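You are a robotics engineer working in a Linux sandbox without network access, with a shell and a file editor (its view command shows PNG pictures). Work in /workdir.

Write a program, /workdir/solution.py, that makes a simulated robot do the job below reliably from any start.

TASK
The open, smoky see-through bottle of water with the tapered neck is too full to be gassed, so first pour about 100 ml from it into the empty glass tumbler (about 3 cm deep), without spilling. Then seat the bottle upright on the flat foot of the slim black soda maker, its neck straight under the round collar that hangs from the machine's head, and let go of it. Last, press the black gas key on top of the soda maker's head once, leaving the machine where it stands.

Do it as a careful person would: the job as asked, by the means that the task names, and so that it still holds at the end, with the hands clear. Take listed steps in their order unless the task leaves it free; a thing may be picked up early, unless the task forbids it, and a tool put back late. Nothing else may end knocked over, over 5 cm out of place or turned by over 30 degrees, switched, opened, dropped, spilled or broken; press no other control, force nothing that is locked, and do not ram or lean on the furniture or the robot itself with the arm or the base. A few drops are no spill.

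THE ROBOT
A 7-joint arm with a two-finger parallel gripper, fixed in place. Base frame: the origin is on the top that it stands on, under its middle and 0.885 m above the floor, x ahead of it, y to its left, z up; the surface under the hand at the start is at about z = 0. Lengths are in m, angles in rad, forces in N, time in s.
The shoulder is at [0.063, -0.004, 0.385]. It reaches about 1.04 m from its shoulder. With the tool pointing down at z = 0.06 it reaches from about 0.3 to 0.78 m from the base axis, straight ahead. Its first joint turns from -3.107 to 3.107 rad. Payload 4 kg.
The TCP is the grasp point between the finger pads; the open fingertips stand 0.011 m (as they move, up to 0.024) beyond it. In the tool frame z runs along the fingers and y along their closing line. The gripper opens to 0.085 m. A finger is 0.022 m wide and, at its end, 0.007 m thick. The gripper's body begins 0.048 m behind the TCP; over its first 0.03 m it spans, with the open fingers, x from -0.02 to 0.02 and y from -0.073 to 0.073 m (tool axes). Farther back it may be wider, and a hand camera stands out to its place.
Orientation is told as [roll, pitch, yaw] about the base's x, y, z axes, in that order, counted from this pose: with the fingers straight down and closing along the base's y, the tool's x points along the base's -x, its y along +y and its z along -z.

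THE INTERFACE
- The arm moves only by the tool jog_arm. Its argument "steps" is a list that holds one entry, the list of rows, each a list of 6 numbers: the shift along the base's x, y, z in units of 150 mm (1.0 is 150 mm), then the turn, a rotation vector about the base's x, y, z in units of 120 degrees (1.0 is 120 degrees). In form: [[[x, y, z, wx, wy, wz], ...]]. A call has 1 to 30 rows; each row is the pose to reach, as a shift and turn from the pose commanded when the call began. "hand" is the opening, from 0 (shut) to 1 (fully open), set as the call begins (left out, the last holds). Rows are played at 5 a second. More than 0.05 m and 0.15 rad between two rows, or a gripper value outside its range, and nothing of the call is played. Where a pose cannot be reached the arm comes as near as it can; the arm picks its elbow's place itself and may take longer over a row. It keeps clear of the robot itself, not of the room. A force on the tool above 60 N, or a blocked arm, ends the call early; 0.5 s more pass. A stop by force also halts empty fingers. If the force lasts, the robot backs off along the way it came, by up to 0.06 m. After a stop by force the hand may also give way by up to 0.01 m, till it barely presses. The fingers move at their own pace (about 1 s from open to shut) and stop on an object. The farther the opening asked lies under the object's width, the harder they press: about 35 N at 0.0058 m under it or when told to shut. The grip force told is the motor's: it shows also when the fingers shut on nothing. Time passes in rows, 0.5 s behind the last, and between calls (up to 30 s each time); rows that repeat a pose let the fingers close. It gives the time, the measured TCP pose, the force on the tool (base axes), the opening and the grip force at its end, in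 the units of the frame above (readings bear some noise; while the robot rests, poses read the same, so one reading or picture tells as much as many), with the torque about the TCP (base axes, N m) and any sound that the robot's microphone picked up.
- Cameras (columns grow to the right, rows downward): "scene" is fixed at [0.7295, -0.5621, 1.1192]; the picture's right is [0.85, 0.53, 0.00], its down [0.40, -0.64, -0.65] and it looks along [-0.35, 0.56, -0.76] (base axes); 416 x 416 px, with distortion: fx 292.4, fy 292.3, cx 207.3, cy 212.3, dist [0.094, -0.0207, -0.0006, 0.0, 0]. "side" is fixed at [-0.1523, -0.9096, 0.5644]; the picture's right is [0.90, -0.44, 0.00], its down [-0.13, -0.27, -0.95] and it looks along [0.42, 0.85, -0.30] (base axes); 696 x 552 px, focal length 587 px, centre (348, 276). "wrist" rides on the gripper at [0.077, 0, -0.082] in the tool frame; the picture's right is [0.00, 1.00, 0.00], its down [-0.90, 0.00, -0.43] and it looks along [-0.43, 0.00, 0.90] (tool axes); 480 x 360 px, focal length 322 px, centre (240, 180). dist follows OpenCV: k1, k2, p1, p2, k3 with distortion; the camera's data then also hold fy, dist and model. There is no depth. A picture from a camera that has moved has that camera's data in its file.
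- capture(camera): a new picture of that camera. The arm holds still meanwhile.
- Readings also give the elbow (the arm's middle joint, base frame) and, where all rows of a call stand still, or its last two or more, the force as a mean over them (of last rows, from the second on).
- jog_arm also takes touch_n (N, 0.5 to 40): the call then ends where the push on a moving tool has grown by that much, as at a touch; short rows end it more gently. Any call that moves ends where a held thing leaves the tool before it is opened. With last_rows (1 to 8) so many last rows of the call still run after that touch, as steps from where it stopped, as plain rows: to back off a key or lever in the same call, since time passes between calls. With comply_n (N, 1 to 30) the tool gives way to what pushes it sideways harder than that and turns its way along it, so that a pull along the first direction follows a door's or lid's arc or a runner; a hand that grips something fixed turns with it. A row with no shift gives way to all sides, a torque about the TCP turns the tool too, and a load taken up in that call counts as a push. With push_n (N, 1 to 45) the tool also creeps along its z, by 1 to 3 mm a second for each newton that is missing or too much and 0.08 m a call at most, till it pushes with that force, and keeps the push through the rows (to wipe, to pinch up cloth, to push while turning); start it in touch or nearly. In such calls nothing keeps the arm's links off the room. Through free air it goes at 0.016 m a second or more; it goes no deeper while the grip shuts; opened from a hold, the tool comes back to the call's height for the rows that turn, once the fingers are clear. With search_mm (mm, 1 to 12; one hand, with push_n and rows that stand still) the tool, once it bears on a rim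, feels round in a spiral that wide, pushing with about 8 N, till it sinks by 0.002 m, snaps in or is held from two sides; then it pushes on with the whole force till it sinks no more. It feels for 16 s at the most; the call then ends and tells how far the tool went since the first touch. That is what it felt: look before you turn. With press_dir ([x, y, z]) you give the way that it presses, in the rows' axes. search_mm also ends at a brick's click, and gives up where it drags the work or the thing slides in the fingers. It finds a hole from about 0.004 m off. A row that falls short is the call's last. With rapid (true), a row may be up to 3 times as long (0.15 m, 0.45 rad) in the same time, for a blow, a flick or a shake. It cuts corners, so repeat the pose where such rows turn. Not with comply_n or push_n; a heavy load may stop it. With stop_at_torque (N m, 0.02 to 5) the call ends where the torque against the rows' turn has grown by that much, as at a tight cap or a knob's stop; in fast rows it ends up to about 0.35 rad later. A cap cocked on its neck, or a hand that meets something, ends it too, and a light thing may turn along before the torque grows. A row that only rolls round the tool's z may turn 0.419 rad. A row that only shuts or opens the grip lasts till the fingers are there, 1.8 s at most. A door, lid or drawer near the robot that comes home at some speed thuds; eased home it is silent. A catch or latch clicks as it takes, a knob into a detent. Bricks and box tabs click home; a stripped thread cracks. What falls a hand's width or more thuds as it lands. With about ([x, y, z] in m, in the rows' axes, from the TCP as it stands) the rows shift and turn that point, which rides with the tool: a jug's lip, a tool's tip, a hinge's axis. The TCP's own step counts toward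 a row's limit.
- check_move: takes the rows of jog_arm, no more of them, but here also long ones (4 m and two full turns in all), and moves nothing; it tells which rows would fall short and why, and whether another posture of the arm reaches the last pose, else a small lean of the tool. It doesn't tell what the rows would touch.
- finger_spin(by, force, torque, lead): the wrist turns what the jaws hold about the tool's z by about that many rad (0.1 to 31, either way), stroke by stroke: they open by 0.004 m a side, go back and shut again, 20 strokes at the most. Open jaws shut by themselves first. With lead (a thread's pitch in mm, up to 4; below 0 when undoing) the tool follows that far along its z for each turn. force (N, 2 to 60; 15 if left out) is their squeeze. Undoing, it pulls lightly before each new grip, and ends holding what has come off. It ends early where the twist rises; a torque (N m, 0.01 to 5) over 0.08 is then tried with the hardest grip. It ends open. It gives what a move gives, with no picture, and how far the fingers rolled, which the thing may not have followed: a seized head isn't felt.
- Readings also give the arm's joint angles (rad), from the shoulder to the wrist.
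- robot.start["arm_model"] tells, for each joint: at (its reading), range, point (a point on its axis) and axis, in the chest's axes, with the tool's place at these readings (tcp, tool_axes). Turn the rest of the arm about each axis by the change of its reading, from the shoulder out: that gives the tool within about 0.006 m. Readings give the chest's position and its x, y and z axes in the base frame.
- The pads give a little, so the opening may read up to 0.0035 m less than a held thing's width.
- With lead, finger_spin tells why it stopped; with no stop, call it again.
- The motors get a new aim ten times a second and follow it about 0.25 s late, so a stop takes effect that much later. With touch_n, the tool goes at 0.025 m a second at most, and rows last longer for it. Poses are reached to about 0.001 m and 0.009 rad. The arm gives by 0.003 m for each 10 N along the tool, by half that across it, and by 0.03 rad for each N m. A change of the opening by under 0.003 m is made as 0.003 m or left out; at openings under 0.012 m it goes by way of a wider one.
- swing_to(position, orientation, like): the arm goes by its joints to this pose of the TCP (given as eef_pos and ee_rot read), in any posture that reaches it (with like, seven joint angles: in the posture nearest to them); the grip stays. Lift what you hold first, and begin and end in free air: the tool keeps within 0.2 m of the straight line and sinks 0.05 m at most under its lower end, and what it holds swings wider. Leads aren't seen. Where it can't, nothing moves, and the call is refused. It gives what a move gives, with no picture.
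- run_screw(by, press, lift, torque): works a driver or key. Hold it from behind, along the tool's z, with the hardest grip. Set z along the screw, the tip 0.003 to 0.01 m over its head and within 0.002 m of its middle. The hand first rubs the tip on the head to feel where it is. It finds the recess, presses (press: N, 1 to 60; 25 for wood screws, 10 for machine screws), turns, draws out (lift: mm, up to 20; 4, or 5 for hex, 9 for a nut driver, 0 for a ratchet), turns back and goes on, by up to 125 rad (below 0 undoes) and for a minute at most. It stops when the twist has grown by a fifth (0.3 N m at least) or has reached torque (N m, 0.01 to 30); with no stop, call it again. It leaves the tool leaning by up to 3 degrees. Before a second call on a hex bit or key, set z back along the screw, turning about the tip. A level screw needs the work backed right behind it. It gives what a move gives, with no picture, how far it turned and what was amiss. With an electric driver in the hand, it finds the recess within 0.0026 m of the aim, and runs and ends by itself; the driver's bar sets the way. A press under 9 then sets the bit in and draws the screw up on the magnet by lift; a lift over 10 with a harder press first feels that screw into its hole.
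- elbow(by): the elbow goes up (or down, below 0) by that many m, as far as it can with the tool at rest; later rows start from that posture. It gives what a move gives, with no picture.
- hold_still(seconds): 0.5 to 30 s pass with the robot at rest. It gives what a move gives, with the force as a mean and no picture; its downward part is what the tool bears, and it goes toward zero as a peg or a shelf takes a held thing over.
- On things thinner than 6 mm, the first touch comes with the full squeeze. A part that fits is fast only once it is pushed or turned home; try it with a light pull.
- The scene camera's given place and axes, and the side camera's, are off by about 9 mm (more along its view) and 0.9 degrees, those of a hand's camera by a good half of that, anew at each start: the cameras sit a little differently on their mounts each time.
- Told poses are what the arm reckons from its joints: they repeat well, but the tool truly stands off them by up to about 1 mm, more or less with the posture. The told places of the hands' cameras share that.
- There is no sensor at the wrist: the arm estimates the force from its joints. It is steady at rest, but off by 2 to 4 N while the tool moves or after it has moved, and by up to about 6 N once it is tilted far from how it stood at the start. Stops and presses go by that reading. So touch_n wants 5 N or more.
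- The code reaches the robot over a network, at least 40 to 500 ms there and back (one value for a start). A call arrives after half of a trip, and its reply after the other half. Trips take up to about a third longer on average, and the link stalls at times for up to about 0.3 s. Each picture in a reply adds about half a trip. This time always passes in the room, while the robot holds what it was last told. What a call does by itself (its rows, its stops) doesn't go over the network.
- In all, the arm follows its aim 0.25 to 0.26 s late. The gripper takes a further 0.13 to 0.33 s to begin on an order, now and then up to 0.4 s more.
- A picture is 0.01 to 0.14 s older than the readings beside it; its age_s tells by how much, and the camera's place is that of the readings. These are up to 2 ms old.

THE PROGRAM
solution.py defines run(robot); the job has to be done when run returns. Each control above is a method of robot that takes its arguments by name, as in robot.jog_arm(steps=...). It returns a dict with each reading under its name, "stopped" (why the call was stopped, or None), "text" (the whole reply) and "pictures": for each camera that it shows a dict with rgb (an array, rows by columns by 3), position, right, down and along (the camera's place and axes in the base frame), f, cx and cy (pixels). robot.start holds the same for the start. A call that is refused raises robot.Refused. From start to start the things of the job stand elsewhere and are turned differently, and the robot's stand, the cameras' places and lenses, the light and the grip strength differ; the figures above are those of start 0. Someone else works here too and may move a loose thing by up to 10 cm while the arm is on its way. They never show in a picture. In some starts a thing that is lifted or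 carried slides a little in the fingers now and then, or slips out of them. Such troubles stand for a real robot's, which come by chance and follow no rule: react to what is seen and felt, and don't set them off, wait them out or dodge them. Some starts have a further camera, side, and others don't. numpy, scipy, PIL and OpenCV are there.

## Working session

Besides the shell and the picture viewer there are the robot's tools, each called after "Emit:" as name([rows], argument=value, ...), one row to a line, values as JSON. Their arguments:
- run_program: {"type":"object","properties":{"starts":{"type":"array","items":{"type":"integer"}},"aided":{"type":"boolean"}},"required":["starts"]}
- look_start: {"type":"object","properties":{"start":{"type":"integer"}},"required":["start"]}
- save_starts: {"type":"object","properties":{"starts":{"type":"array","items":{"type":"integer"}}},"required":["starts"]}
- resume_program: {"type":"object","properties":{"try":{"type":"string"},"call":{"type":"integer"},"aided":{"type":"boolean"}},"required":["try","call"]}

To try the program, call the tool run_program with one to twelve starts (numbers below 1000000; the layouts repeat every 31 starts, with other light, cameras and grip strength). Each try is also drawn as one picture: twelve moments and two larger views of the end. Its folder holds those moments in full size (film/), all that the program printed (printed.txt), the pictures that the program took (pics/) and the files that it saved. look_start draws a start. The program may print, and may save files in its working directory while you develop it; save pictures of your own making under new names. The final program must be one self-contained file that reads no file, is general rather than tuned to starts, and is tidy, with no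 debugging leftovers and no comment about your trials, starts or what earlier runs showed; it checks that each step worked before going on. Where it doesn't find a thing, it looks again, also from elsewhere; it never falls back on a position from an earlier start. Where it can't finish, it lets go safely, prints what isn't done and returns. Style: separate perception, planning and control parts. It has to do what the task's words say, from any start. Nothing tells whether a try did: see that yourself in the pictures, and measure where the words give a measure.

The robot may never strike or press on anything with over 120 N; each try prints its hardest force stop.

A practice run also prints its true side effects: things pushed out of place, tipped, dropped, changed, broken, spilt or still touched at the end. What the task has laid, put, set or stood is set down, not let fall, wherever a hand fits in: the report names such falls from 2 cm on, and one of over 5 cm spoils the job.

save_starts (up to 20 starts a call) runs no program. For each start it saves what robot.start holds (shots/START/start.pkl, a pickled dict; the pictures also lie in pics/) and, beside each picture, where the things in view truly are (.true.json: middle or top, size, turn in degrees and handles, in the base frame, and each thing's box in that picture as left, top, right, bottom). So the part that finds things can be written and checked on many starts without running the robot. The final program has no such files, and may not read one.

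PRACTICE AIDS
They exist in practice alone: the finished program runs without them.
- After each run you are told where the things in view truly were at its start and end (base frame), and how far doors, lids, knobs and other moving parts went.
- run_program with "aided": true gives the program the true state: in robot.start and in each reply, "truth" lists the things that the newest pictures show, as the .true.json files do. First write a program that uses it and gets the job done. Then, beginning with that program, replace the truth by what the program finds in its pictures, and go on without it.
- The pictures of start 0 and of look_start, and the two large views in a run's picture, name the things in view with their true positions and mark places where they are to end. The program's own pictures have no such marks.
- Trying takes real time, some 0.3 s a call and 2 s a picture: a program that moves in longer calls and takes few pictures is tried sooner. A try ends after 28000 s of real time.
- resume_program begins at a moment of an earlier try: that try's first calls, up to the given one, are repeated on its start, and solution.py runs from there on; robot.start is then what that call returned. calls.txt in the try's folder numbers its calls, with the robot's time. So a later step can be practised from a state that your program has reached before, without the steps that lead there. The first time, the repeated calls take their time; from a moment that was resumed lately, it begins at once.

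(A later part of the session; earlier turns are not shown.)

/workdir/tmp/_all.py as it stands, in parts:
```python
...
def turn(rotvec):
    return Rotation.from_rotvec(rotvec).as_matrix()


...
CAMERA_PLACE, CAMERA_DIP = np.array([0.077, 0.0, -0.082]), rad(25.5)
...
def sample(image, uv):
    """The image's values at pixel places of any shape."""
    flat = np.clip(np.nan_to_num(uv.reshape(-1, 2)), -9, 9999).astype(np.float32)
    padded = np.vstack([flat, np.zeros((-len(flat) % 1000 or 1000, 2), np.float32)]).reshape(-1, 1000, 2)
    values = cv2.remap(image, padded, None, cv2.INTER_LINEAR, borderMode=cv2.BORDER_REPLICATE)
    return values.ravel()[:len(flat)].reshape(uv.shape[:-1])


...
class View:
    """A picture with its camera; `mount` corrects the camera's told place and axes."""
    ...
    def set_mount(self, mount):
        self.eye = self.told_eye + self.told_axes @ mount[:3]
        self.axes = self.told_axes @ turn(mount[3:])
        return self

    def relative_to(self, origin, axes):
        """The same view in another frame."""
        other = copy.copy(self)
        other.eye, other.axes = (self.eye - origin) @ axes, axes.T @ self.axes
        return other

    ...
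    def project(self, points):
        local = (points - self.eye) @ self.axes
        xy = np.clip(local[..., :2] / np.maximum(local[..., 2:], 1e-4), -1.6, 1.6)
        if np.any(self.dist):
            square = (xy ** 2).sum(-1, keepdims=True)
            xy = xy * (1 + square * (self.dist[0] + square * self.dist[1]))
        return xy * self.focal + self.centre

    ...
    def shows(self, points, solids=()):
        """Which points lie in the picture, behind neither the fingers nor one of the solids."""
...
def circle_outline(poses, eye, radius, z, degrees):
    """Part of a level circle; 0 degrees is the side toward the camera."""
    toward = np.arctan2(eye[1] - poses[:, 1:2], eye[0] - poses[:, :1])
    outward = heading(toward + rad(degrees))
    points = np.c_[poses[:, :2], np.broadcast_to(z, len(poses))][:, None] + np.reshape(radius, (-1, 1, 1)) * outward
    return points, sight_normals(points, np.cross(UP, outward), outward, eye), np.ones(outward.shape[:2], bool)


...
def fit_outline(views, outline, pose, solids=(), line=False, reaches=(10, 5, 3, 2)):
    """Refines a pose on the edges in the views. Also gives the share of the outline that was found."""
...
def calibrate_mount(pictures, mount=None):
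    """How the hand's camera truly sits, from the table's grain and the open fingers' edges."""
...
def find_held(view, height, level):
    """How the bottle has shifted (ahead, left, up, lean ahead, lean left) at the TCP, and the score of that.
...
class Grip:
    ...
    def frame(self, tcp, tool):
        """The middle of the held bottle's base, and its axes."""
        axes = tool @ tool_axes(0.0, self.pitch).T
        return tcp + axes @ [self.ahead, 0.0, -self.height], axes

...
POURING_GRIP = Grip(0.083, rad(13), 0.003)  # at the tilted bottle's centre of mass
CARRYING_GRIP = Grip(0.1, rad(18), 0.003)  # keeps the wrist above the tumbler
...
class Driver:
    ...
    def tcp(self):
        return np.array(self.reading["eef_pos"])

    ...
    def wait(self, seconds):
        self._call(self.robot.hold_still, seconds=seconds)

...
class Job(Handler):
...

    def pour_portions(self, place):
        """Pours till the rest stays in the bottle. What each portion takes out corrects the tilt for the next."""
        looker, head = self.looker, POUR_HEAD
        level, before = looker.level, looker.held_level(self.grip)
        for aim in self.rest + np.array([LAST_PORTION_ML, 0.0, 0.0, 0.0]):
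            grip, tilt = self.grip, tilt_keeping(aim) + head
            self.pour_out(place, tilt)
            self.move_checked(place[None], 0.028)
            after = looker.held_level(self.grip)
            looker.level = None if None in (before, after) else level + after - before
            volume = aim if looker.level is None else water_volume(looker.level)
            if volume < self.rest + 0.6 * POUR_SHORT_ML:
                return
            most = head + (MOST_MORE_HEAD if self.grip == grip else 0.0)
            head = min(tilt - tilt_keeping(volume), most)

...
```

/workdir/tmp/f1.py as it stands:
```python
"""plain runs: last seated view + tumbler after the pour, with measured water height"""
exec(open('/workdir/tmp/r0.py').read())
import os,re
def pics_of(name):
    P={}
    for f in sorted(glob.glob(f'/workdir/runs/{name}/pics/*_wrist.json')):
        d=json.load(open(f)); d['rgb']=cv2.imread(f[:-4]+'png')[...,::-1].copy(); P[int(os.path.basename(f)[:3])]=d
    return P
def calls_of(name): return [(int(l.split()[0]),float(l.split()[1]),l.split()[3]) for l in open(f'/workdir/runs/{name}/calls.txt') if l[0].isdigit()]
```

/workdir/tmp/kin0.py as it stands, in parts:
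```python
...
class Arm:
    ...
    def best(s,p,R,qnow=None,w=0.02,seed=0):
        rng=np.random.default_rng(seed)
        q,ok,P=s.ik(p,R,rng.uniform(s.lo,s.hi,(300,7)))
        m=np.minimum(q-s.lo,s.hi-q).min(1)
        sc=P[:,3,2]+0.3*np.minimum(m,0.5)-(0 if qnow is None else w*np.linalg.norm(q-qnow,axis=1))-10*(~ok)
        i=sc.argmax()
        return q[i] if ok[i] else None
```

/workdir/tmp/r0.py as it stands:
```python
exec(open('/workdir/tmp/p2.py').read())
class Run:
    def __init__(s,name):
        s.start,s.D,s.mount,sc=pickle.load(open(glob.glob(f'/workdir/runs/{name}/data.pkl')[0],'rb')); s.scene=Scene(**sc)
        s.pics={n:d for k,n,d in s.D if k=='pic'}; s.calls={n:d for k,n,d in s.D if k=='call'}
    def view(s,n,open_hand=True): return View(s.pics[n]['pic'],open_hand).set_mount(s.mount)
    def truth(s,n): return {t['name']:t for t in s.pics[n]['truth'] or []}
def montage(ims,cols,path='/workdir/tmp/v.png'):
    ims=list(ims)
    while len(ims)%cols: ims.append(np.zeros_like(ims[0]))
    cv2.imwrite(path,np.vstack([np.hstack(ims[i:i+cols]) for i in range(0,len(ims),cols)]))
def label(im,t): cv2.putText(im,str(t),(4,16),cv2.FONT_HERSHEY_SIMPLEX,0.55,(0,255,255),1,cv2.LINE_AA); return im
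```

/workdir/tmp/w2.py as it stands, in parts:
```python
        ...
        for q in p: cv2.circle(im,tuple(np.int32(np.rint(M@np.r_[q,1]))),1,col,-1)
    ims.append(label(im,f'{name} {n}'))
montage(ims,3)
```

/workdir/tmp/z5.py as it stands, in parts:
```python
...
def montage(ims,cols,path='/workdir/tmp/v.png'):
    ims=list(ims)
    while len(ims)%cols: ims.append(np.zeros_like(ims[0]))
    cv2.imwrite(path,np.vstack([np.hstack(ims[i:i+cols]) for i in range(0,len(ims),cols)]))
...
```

View /workdir/tmp/v.png

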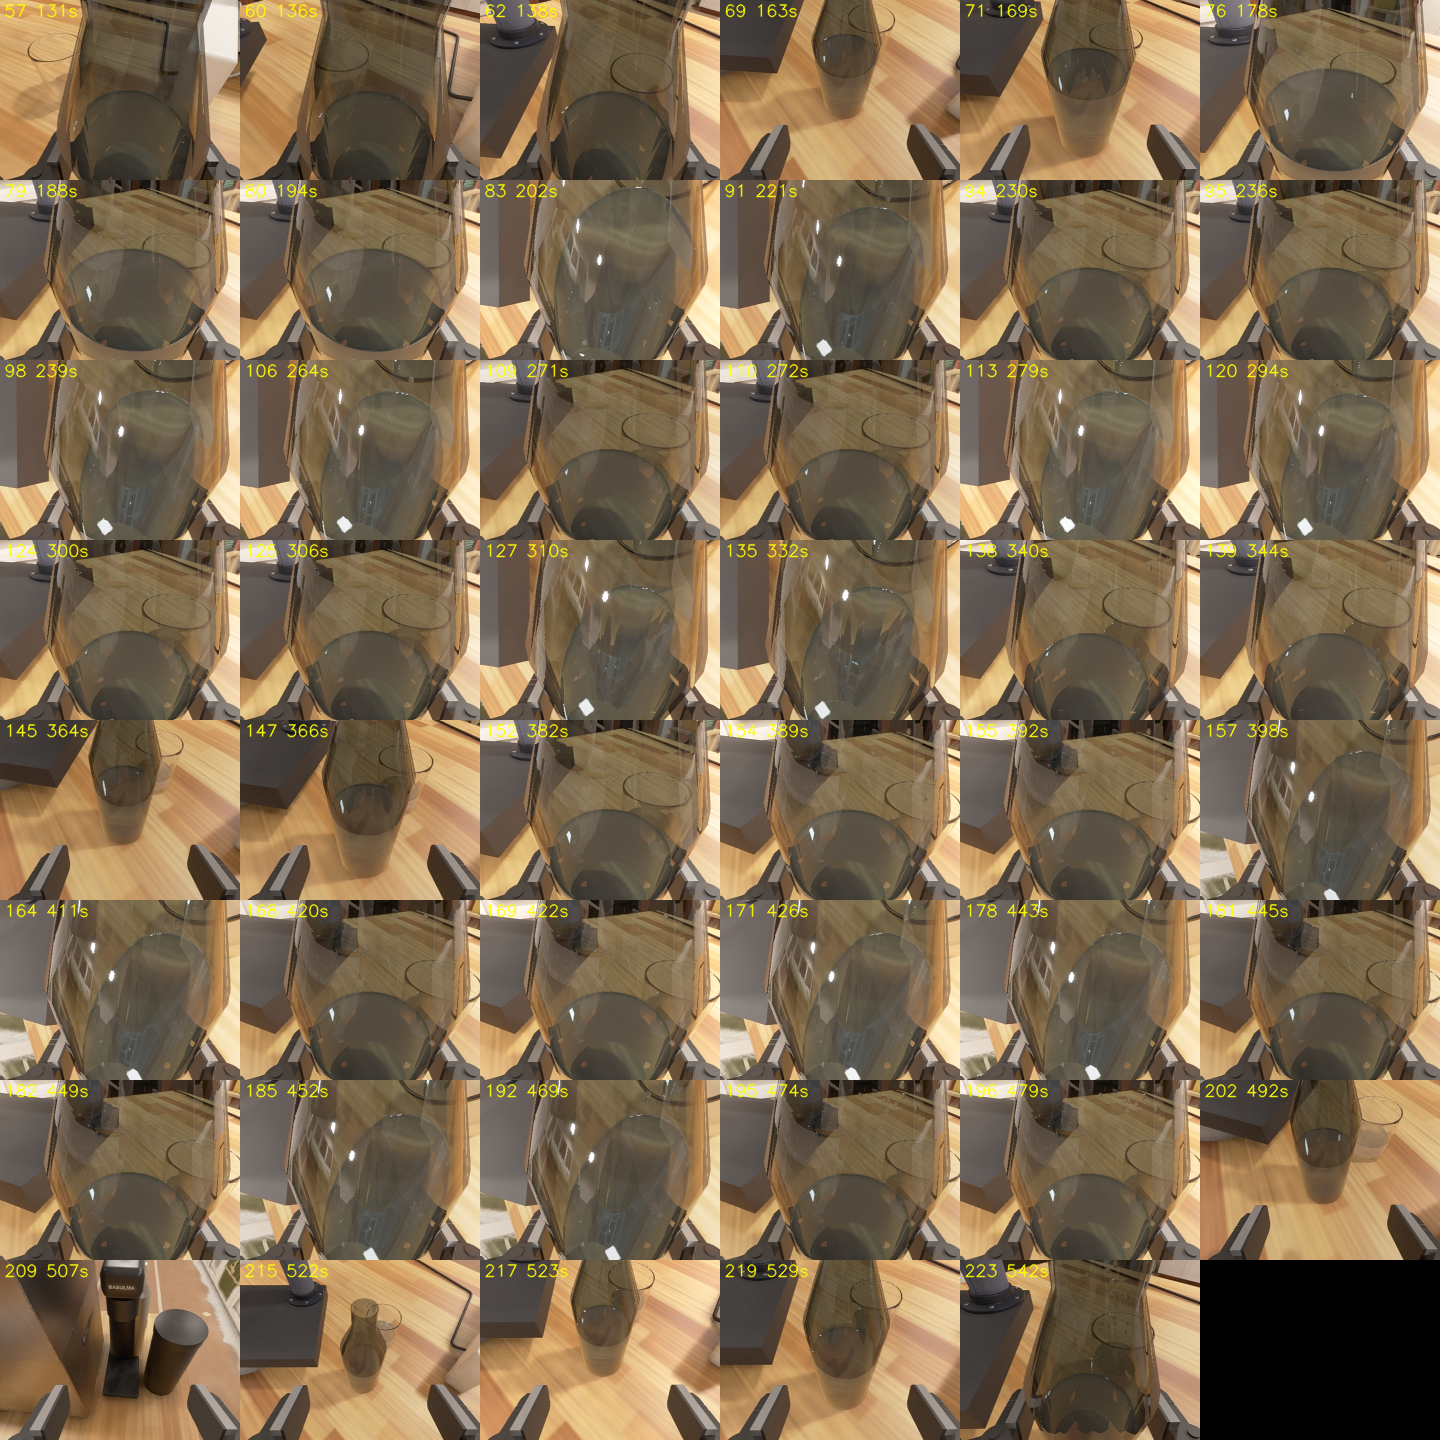

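```bash
cd /workdir && ls runs/025_start28/pics | grep wrist.png | tr '\n' ' '; echo; grep -c capture runs/025_start28/calls.txt; cat > tmp/f3.py <<'E'
"""replays the final program on a plain run's recorded pictures: prints what it measured"""
exec(open('/workdir/tmp/f1.py').read())
E
ls runs/024_start85 runs/024_start85/pics | head -30; tail -5 runs/025_start28/calls.txt
```

```text
000_wrist.png 002_wrist.png 005_wrist.png 008_wrist.png 010_wrist.png 013_wrist.png 015_wrist.png 019_wrist.png 022_wrist.png 032_wrist.png 034_wrist.png 037_wrist.png 042_wrist.png 045_wrist.png 047_wrist.png 050_wrist.png 052_wrist.png 055_wrist.png 057_wrist.png 060_wrist.png 062_wrist.png 069_wrist.png 071_wrist.png 076_wrist.png 079_wrist.png 080_wrist.png 083_wrist.png 091_wrist.png 094_wrist.png 095_wrist.png 098_wrist.png 106_wrist.png 109_wrist.png 110_wrist.png 113_wrist.png 120_wrist.png 124_wrist.png 125_wrist.png 127_wrist.png 135_wrist.png 138_wrist.png 139_wrist.png 145_wrist.png 147_wrist.png 152_wrist.png 154_wrist.png 155_wrist.png 157_wrist.png 164_wrist.png 168_wrist.png 169_wrist.png 171_wrist.png 178_wrist.png 181_wrist.png 182_wrist.png 185_wrist.png 192_wrist.png 195_wrist.png 196_wrist.png 202_wrist.png 209_wrist.png 215_wrist.png 217_wrist.png 219_wrist.png 223_wrist.png 225_wrist.png 228_wrist.png 230_wrist.png 232_wrist.png 234_wrist.png 236_wrist.png 239_wrist.png 241_wrist.png 243_wrist.png 245_wrist.png 247_wrist.png 249_wrist.png 252_wrist.png 257_wrist.png 258_wrist.png 
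79
runs/024_start85:
calls.txt
data.pkl
film
film.png
log.txt
pics
printed.txt
solution.py

runs/024_start85/pics:
000_scene.json
000_scene.png
000_wrist.json
000_wrist.png
004_wrist.json
004_wrist.png
006_wrist.json
006_wrist.png
009_wrist.json
009_wrist.png
011_wrist.json
011_wrist.png
014_wrist.json
014_wrist.png
016_wrist.json
016_wrist.png
020_wrist.json
020_wrist.png
023_wrist.json
220 533.0 s swing_to
221 535.2 s jog_arm
222 539.3 s jog_arm
223 541.5 s jog_arm
224 544.0 s jog_arm
```

```bash
cd /workdir && cat > tmp/f3.py <<'E'
"""plain runs NAME:x,y (true tumbler): tumbler after the last pour with rings at z = 10/40/50 mm, and the last seated view"""
exec(open('/workdir/tmp/f1.py').read())
ims=[]
for arg in sys.argv[1:]:
    name,xy=arg.split(':'); c=np.array([*eval(xy),0.046]); P=pics_of(name); C=calls_of(name)
    caps=[n for n,_,k in C if k=='capture']; ids=[n for n in P if n][:len(caps)]; holds=[n for n,_,k in C if k=='hold_still']
    mount=calibrate_mount([P[n] for n in ids[:6]]); best=None
    for cn,n in zip(caps,ids):
        if cn<holds[-1]: continue
        v=View(P[n]).set_mount(mount); place,share=fit_outline([v],tumbler_outline,c[:2],line=True,reaches=(5,3,2))
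        ring=circle_outline(c[None,:2],v.eye,0.037,0.04,np.arange(0,360,15))[0][0]; sh=v.shows(ring).mean()
        bright=sample(v.grey,v.project(ring)).mean()/np.percentile(v.grey,85)
        s=2*sh+share*0.5+min(bright,0.8)*2-np.linalg.norm(v.eye-c)
        if best is None or s>best[0]: best=(s,n,place if share>0.6 and np.linalg.norm(place-c[:2])<0.005 else c[:2],v)
    _,n,place,v=best; c=np.r_[place,0.04]; uv=v.project(c); half=int(0.068*322/np.linalg.norm(v.eye-c)); k=180/half
    im=np.clip(255*(P[n]['rgb']/255.)**0.6,0,255).astype(np.uint8)[...,::-1]
    M=np.array([[k,0,180-k*uv[0]],[0,k,180-k*uv[1]]]); im=cv2.warpAffine(im,M,(360,360),flags=cv2.INTER_CUBIC)
    for z,col in ((0.03,(0,0,255)),(0.04,(0,255,0)),(0.05,(255,0,0))):
        for q in v.project(circle_outline(c[None,:2],v.eye,0.036,z,np.r_[-75:76:15,135:226:15])[0][0]): cv2.circle(im,tuple(np.int32(np.rint(M@np.r_[q,1]))),1,col,-1)
    last=np.clip(255*(P[ids[-1]]['rgb']/255.)**0.55,0,255).astype(np.uint8)[:,60:420,::-1].copy()
    ims+=[label(im,f'{name} {n}'),label(last,f'{len(holds)} portions')]
    print(name,'portions',len(holds),repr(open(f'/workdir/runs/{name}/printed.txt').read()))
montage(ims,4)
E
python tmp/f3.py 025_start26:0.054,0.366 025_start27:0.274,-0.302 025_start28:0.007,0.354 025_start29:0.245,0.141 025_start30:0.341,-0.321
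```

```text
025_start26 portions 2 ''
025_start27 portions 2 ''
025_start28 portions 7 ''
025_start29 portions 2 ''
025_start30 portions 2 ''
```

View /workdir/tmp/v.png

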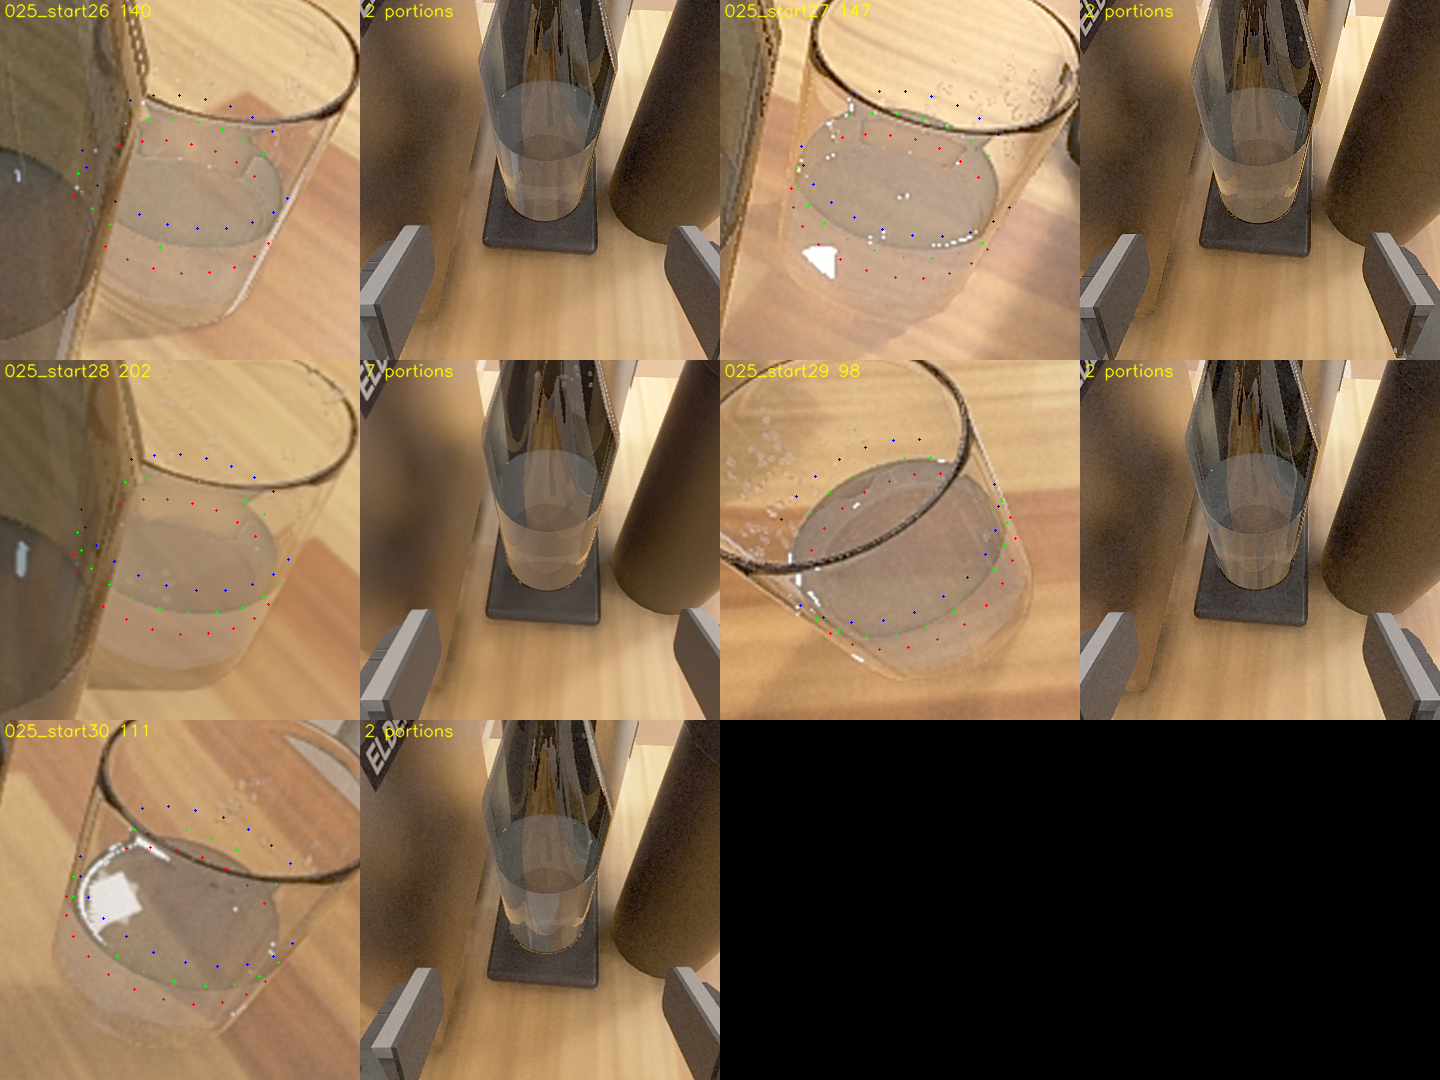

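Emit:
run_program(starts=[1001,2002,3003,4004,5005,6006,7007])

```text
start 1001: the program ran to its end; ended at 397 s after 149 calls; force stops 0; side effects: none; picture: runs/026_start1001/film.png
truly, at the start (base frame, m): soda bottle middle [0.51, 0.037, 0.111], turned -93.0 degrees; tumbler middle [0.181, 0.257, 0.046], turned -143.0 degrees; soda maker stand top [0.775, 0.038, 0.016], turned -90.0 degrees; soda maker gas key middle [0.8, 0.038, 0.34], slid to -0.0 (shut 0.0, open 0.004)
truly, at the end (base frame, m): tumbler middle [0.181, 0.257, 0.046], turned -143.0 degrees; ice maker lid middle [0.785, 0.232, 0.407], turned to -0.0 degrees (shut 0.0, open 100.0); coffee canister lid middle [0.78, -0.072, 0.21], turned 90.0 degrees; soda maker middle [0.82, 0.035, 0.19], turned -90.0 degrees; ice maker ice key middle [0.735, 0.44, 0.416], slid to -0.0 (shut 0.0, open 0.004)
truly, parts that move: soda maker gas key slides from 0 (shut) to 4 (open) mm: -0 at the start, -0 to 4 on the way, -0 at the end; coffee machine lid turns from 0 (shut) to 100 (open) degrees: -0 at the start, -0 to -0 on the way, -0 at the end; ice maker ice key slides from 0 (shut) to 4 (open) mm: -0 at the start, -0 to -0 on the way, -0 at the end; ice maker lid turns from 0 (shut) to 100 (open) degrees: -0 at the start, -0 to -0 on the way, -0 at the end; soda maker bottle collar slides from 0 (shut) to 30 (open) mm: 0 at the start, 0 to 0 on the way, 0 at the end

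start 2002: the program ran to its end; ended at 342 s after 146 calls; force stops 0; side effects: none; picture: runs/026_start2002/film.png
truly, at the start (base frame, m): soda bottle middle [0.433, 0.354, 0.111], turned 70.0 degrees; tumbler middle [0.247, 0.175, 0.046], turned -162.0 degrees; soda maker stand top [0.556, 0.54, 0.016], turned -45.0 degrees; soda maker gas key middle [0.574, 0.557, 0.34], slid to -0.0 (shut 0.0, open 0.004)
truly, at the end (base frame, m): ice maker lid middle [0.427, 0.684, 0.407], turned to -0.0 degrees (shut 0.0, open 100.0); coffee canister lid middle [0.638, 0.465, 0.21], turned 135.0 degrees; soda maker middle [0.591, 0.569, 0.19], turned -45.0 degrees
truly, parts that move: soda maker gas key slides from 0 (shut) to 4 (open) mm: -0 at the start, -0 to 4 on the way, -0 at the end; ice maker lid turns from 0 (shut) to 100 (open) degrees: -0 at the start, -0 to -0 on the way, -0 at the end; soda maker bottle collar slides from 0 (shut) to 30 (open) mm: 0 at the start, 0 to 0 on the way, 0 at the end; ice maker ice key slides from 0 (shut) to 4 (open) mm: -0 at the start, -0 to -0 on the way, -0 at the end

start 3003: the program ran to its end; ended at 402 s after 172 calls; force stops 0; side effects: none; picture: runs/026_start3003/film.png
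truly, at the start (base frame, m): soda bottle middle [0.01, -0.266, 0.111], turned -6.0 degrees; tumbler middle [0.274, -0.302, 0.046], turned 122.0 degrees; soda maker stand top [0.038, -0.775, 0.016], turned 180.0 degrees; soda maker gas key middle [0.038, -0.8, 0.34], slid to -0.0 (shut 0.0, open 0.004)
truly, at the end (base frame, m): soda bottle middle [0.038, -0.775, 0.127], turned -81.0 degrees; tumbler middle [0.274, -0.302, 0.046], turned 122.0 degrees; ice maker lid middle [0.232, -0.785, 0.407], turned to -0.0 degrees (shut 0.0, open 100.0); soda maker bottle collar middle [0.038, -0.775, 0.269], slid to 0.0 (shut 0.0, open 0.03); coffee canister lid middle [-0.072, -0.78, 0.21], turned 0.0 degrees; soda maker middle [0.034, -0.82, 0.19], turned -180.0 degrees; ice maker ice key middle [0.44, -0.735, 0.416], slid to -0.0 (shut 0.0, open 0.004)
truly, parts that move: soda maker gas key slides from 0 (shut) to 4 (open) mm: -0 at the start, -0 to 4 on the way, -0 at the end; coffee machine lid turns from 0 (shut) to 100 (open) degrees: -0 at the start, -0 to -0 on the way, -0 at the end; ice maker lid turns from 0 (shut) to 100 (open) degrees: -0 at the start, -0 to -0 on the way, -0 at the end; ice maker ice key slides from 0 (shut) to 4 (open) mm: -0 at the start, -0 to -0 on the way, -0 at the end; soda maker bottle collar slides from 0 (shut) to 30 (open) mm: 0 at the start, 0 to 0 on the way, 0 at the end

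start 4004: the program ran to its end; ended at 334 s after 156 calls; force stops 0; side effects: none; picture: runs/026_start4004/film.png
truly, at the start (base frame, m): soda bottle middle [0.516, -0.02, 0.111], turned -29.0 degrees; tumbler middle [0.272, 0.287, 0.046], turned -51.0 degrees; soda maker stand top [0.775, 0.038, 0.016], turned -90.0 degrees; soda maker gas key middle [0.8, 0.038, 0.34], slid to -0.0 (shut 0.0, open 0.004)
truly, at the end (base frame, m): tumbler middle [0.272, 0.287, 0.046], turned -51.0 degrees; ice maker lid middle [0.785, 0.232, 0.407], turned to -0.0 degrees (shut 0.0, open 100.0); coffee canister lid middle [0.78, -0.072, 0.21], turned 90.0 degrees; soda maker middle [0.82, 0.035, 0.19], turned -90.0 degrees; ice maker ice key middle [0.735, 0.44, 0.416], slid to -0.0 (shut 0.0, open 0.004)
truly, parts that move: soda maker gas key slides from 0 (shut) to 4 (open) mm: -0 at the start, -0 to 4 on the way, -0 at the end; coffee machine lid turns from 0 (shut) to 100 (open) degrees: -0 at the start, -0 to -0 on the way, -0 at the end; ice maker ice key slides from 0 (shut) to 4 (open) mm: -0 at the start, -0 to -0 on the way, -0 at the end; ice maker lid turns from 0 (shut) to 100 (open) degrees: -0 at the start, -0 to -0 on the way, -0 at the end; soda maker bottle collar slides from 0 (shut) to 30 (open) mm: 0 at the start, 0 to 0 on the way, 0 at the end

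start 5005: the program ran to its end; ended at 305 s after 142 calls; force stops 0; side effects: none; picture: runs/026_start5005/film.png
truly, at the start (base frame, m): soda bottle middle [0.294, 0.519, 0.111], turned -104.0 degrees; tumbler middle [0.205, 0.187, 0.046], turned 43.0 degrees; soda maker stand top [0.592, 0.646, 0.016], turned -45.0 degrees; soda maker gas key middle [0.61, 0.663, 0.34], slid to -0.0 (shut 0.0, open 0.004)
truly, at the end (base frame, m): soda bottle middle [0.59, 0.646, 0.127], turned 160.0 degrees; tumbler middle [0.205, 0.187, 0.046], turned 43.0 degrees; soda maker bottle collar middle [0.592, 0.646, 0.269], slid to 0.0 (shut 0.0, open 0.03); ice maker lid middle [0.462, 0.79, 0.407], turned to -0.0 degrees (shut 0.0, open 100.0); coffee canister lid middle [0.673, 0.571, 0.21], turned 135.0 degrees; soda maker middle [0.626, 0.675, 0.19], turned -45.0 degrees; coffee canister middle [0.673, 0.571, 0.1], turned 135.0 degrees; ice maker middle [0.407, 0.845, 0.205], turned 45.0 degrees
truly, parts that move: soda maker gas key slides from 0 (shut) to 4 (open) mm: -0 at the start, -0 to 4 on the way, -0 at the end; ice maker lid turns from 0 (shut) to 100 (open) degrees: -0 at the start, -0 to -0 on the way, -0 at the end; soda maker bottle collar slides from 0 (shut) to 30 (open) mm: 0 at the start, 0 to 0 on the way, 0 at the end

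start 6006: the program ran to its end; ended at 471 s after 203 calls; force stops 0; side effects: none; picture: runs/026_start6006/film.png
truly, at the start (base frame, m): soda bottle middle [0.602, -0.158, 0.111], turned 33.0 degrees; tumbler middle [0.191, -0.171, 0.046], turned -128.0 degrees; soda maker stand top [0.775, -0.062, 0.016], turned -90.0 degrees; soda maker gas key middle [0.8, -0.062, 0.34], slid to -0.0 (shut 0.0, open 0.004); ice maker lid middle [0.785, 0.132, 0.407], turned to -0.0 degrees (shut 0.0, open 100.0)
truly, at the end (base frame, m): tumbler middle [0.191, -0.171, 0.046], turned -128.0 degrees; ice maker lid middle [0.785, 0.132, 0.407], turned to -0.0 degrees (shut 0.0, open 100.0); coffee canister lid middle [0.78, -0.172, 0.21], turned 90.0 degrees; soda maker middle [0.82, -0.065, 0.19], turned -90.0 degrees; coffee canister middle [0.78, -0.172, 0.1], turned 90.0 degrees
truly, parts that move: soda maker gas key slides from 0 (shut) to 4 (open) mm: -0 at the start, -0 to 4 on the way, -0 at the end; ice maker lid turns from 0 (shut) to 100 (open) degrees: -0 at the start, -0 to -0 on the way, -0 at the end; coffee machine lid turns from 0 (shut) to 100 (open) degrees: -0 at the start, -0 to -0 on the way, -0 at the end; soda maker bottle collar slides from 0 (shut) to 30 (open) mm: 0 at the start, 0 to 0 on the way, 0 at the end; ice maker ice key slides from 0 (shut) to 4 (open) mm: -0 at the start, -0 to -0 on the way, -0 at the end

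start 7007: the program ran to its end; ended at 450 s after 202 calls; force stops 0; side effects: none; picture: runs/026_start7007/film.png
truly, at the start (base frame, m): soda bottle middle [0.494, 0.035, 0.111], turned 130.0 degrees; tumbler middle [0.215, -0.351, 0.046], turned 51.0 degrees; soda maker stand top [0.733, 0.151, 0.016], turned -45.0 degrees; soda maker gas key middle [0.751, 0.168, 0.34], slid to -0.0 (shut 0.0, open 0.004); ice maker ice key middle [0.421, 0.407, 0.416], slid to -0.0 (shut 0.0, open 0.004); ice maker lid middle [0.603, 0.295, 0.407], turned to -0.0 degrees (shut 0.0, open 100.0); coffee machine lid middle [0.168, 0.387, 0.346], turned to -0.0 degrees (shut 0.0, open 100.0)
truly, at the end (base frame, m): soda bottle middle [0.736, 0.153, 0.127], turned 100.0 degrees; tumbler middle [0.215, -0.351, 0.046], turned 51.0 degrees; ice maker lid middle [0.603, 0.295, 0.407], turned to -0.0 degrees (shut 0.0, open 100.0); soda maker bottle collar middle [0.733, 0.151, 0.269], slid to 0.0 (shut 0.0, open 0.03); coffee canister lid middle [0.815, 0.076, 0.21], turned 135.0 degrees; soda maker middle [0.768, 0.18, 0.19], turned -45.0 degrees; ice maker ice key middle [0.421, 0.407, 0.416], slid to -0.0 (shut 0.0, open 0.004)
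truly, parts that move: soda maker gas key slides from 0 (shut) to 4 (open) mm: -0 at the start, -0 to 4 on the way, -0 at the end; ice maker ice key slides from 0 (shut) to 4 (open) mm: -0 at the start, -0 to -0 on the way, -0 at the end; ice maker lid turns from 0 (shut) to 100 (open) degrees: -0 at the start, -0 to -0 on the way, -0 at the end; coffee machine lid turns from 0 (shut) to 100 (open) degrees: -0 at the start, -0 to -0 on the way, -0 at the end; soda maker bottle collar slides from 0 (shut) to 30 (open) mm: 0 at the start, 0 to 0 on the way, 0 at the end
```

```bash
cd /workdir && python tmp/f3.py 026_start1001:0.181,0.257 026_start2002:0.247,0.175 026_start3003:0.274,-0.302 026_start4004:0.272,0.287 026_start5005:0.205,0.187 026_start6006:0.191,-0.171 026_start7007:0.215,-0.351
```

```text
026_start1001 portions 2 ''
026_start2002 portions 2 ''
026_start3003 portions 2 ''
026_start4004 portions 2 ''
026_start5005 portions 2 ''
026_start6006 portions 2 ''
026_start7007 portions 2 ''
```

View /workdir/tmp/v.png

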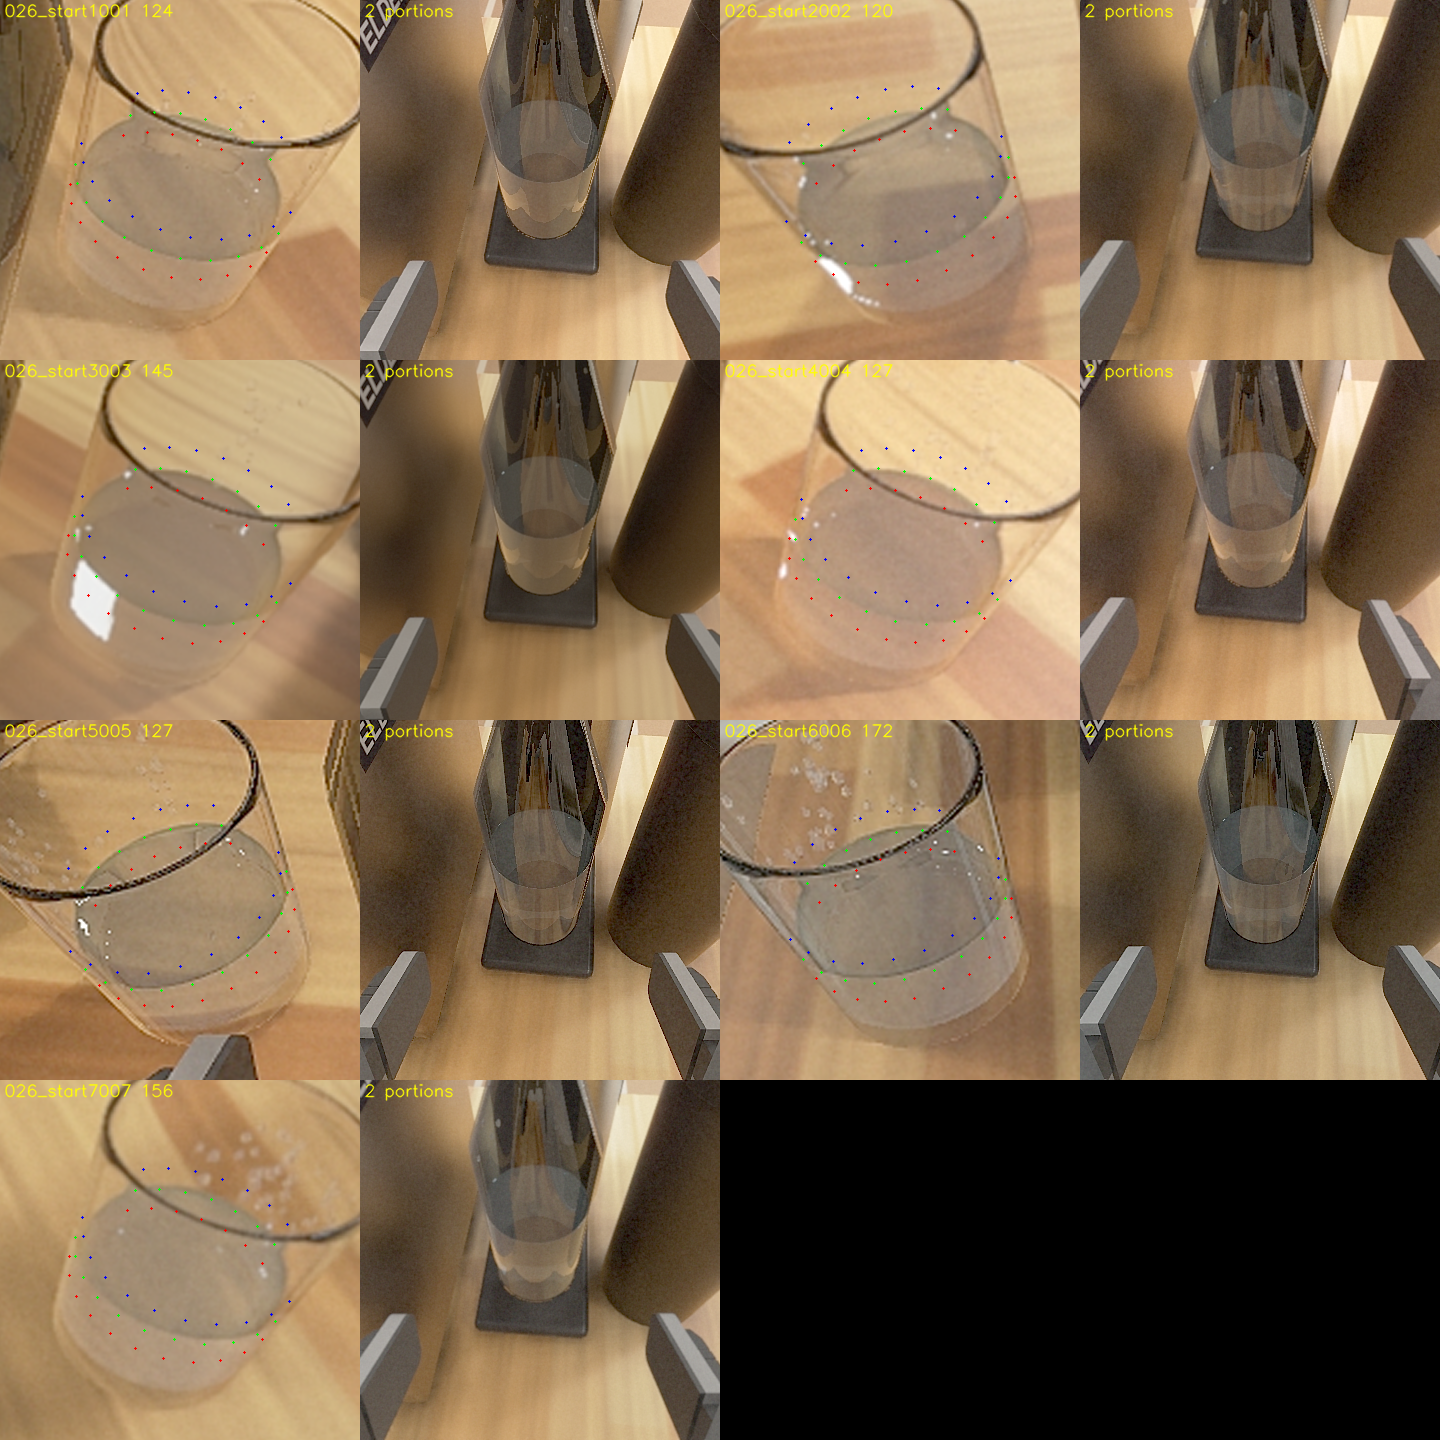

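```bash
cd /workdir && cat > tmp/f4.py <<'E'
"""plain runs: how the bottle lay in the fingers in each held picture (against the meant grip)"""
exec(open('/workdir/tmp/f1.py').read())
CAM=turn([0.0,-CAMERA_DIP,0.0])@turn([0.0,0.0,np.pi/2])
for name in sys.argv[1:]:
    P=pics_of(name); C=calls_of(name); caps=[(n,t) for n,t,k in C if k=='capture']; ids=[n for n in P if n][:len(caps)]
    mount=calibrate_mount([P[n] for n in ids[:6]]); out=[]; grip=None
    for (cn,t),n in zip(caps,ids):
        v=View(P[n],False); tool=v.told_axes@CAM.T; tcp=v.told_eye-tool@CAMERA_PLACE; v.set_mount(mount)
        pitch=np.degrees(-np.arcsin(tool[2,2])); upright=abs(tool[2,1])<0.03
        held=v.grey[20:200,190:290].mean()<0.75*np.percentile(v.grey,95) and tcp[2]<0.2 and (not upright or pitch<21 or grip is not None and abs(pitch-27)>0.6 and abs(pitch-21.9)>0.6 and pitch<27.5 and abs(pitch-26.9)>0.6 and abs(pitch-28)>0.3)
        if not held:
            if grip is not None: out.append('|')
            grip=None; continue
        if grip is None: grip=POURING_GRIP if pitch<15.5 else CARRYING_GRIP
        s,sc=find_held(v.relative_to(*grip.frame(tcp,tool)),grip.height,None)
        out.append('%d%s:%.0f/%.0f'%(n,'' if upright else 't',s[2]*1000,np.degrees(s[3]))+('?' if sc<0.45 else '') if max(abs(s[2])/0.003,abs(s[3])/0.06)>1 or sc<0.45 else '.')
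    print(name,' '.join(out),flush=True)
E
(OMP_NUM_THREADS=1 python tmp/f4.py 025_start26 025_start27 025_start28 025_start29 025_start30 026_start1001 > tmp/s4a.txt & OMP_NUM_THREADS=1 python tmp/f4.py 026_start2002 026_start3003 026_start4004 026_start5005 026_start6006 026_start7007 > tmp/s4b.txt; wait); cat tmp/s4a.txt tmp/s4b.txt
```

```text
025_start26 45:-16/-2 48:-16/-1 50:-16/-2 53:-16/-2 55:-17/-2 58:-16/-2 60:-16/-1 63:-16/-1 65:-16/-1 68:-16/-2 | . . . | . . . . . . . . . . . . | . . . . . . . . . . . . |
025_start27 . . . . . | . . . . . . . . . . . . . | . 166:3/1 168:3/1 170:3/1 . . . . . . . . 190:3/0 . |
025_start28 . . . . 52:-7/-4 55:-7/-3 57:-7/-5 60:-8/-4 62:-7/-5 | . . . . . . . . . . . . . . . 127t:-7/-6 135t:-7/-6 138:-6/-6 139:-7/-6 | . . . . . . . . . . . . . . . | 223:-15/0 225:-14/0 228:-15/-2 230:-14/-0 232:-16/-2 234:-15/0 236:-15/-1 239:-14/-1 241:-14/-1 243:-14/-1 245:-15/-1 247:-15/-1 249:-15/-1 252:-15/-1 |
025_start29 . . . . . . . . . . . . | . . . 112:-3/-0 . 116:-6/-2 118:-6/-2 121:-9/-0 123:-8/-0 125:-9/-1 128:-9/-1 130:-9/-1 132:-9/0 135:-8/0 137:-10/-2 |
025_start30 . . . . . . . | . . . 78t:-1/-4 . . . . . . . | . . . . . . . . . . . . . . . . . . . |
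026_start1001 . . . . . . | . . . . . . . . . . . | . . . . . . . . . . . . |
026_start2002 . . 49:-7/-4 | . . . . . . . . . . . | 135:-14/-0 137:-15/-1 139:-15/-0 141:-15/-0 144:-15/-0 146:-15/-1 148:-15/-1 150:-14/-0 153:-15/-1 155:-15/-1 157:-15/-0 159:-15/-1 162:-15/-3 |
026_start3003 73:-15/-3 75:-15/0 77:-30/-1 | . . . . | . . . . . . . . . . . | . . . . . . . . . . . |
026_start4004 . . . . . . . . | . . . . . . . . . . . . . . | . . . . . . . . . . . |
026_start5005 . . 43:-17/-2 | . . . . | . . . . . . . . . . . | . . . . . . . . . . . . . |
026_start6006 40:-16/-1 42:-16/-2 45:-32/-0 | . . . . . . | . 88:-14/-4 | . . . | . . . . . . . . . 164:-6/-3 166:-6/-2 167:-6/-3 | . . . . . . . . . . . . |
026_start7007 . . . . . . 57:-5/-3 60:-6/-3 62:-5/-2 65:-6/-4 67:-5/-2 70:-5/-2 72:-5/-1 75:-5/-1 77:-5/-3 80:-5/-3 | 108:-15/-1 | . . . . 132t:-4/-2 135:-4/-3 136:-4/-3 . 146t:-4/-2 149:-4/-4 150:-3/-3 | . . . 183:-3/-0 185:-4/-3 187:-4/-3 189:-4/-3 192:-3/-0 194:-3/-2 196:-4/-3 198:-4/-3 200:-3/-0 203:-3/-1 205:-4/-3 207:-4/-3 209:-4/-3 . 213:-3/-2 . . 220:-3/-1 222:-4/-2 224:-3/-0 |
```

```bash
cd /workdir && cmp solution.py tmp/final_024.py && python -c "
done={s%31 for s in (26,27,28,29,30,1001,2002,3003,4004,5005,6006,7007)}
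print(sorted(done)); import random; random.seed(5)
print([31*random.randrange(300,30000)+k for k in range(31) if k not in done])"
```

```text
[1, 5, 9, 14, 18, 23, 26, 27, 28, 29, 30]
[642041, 268772, 762789, 373492, 817042, 710651, 864102, 760874, 671626, 547720, 38763, 862931, 482283, 797523, 262279, 668535, 61990, 924442, 168633, 124304]
```

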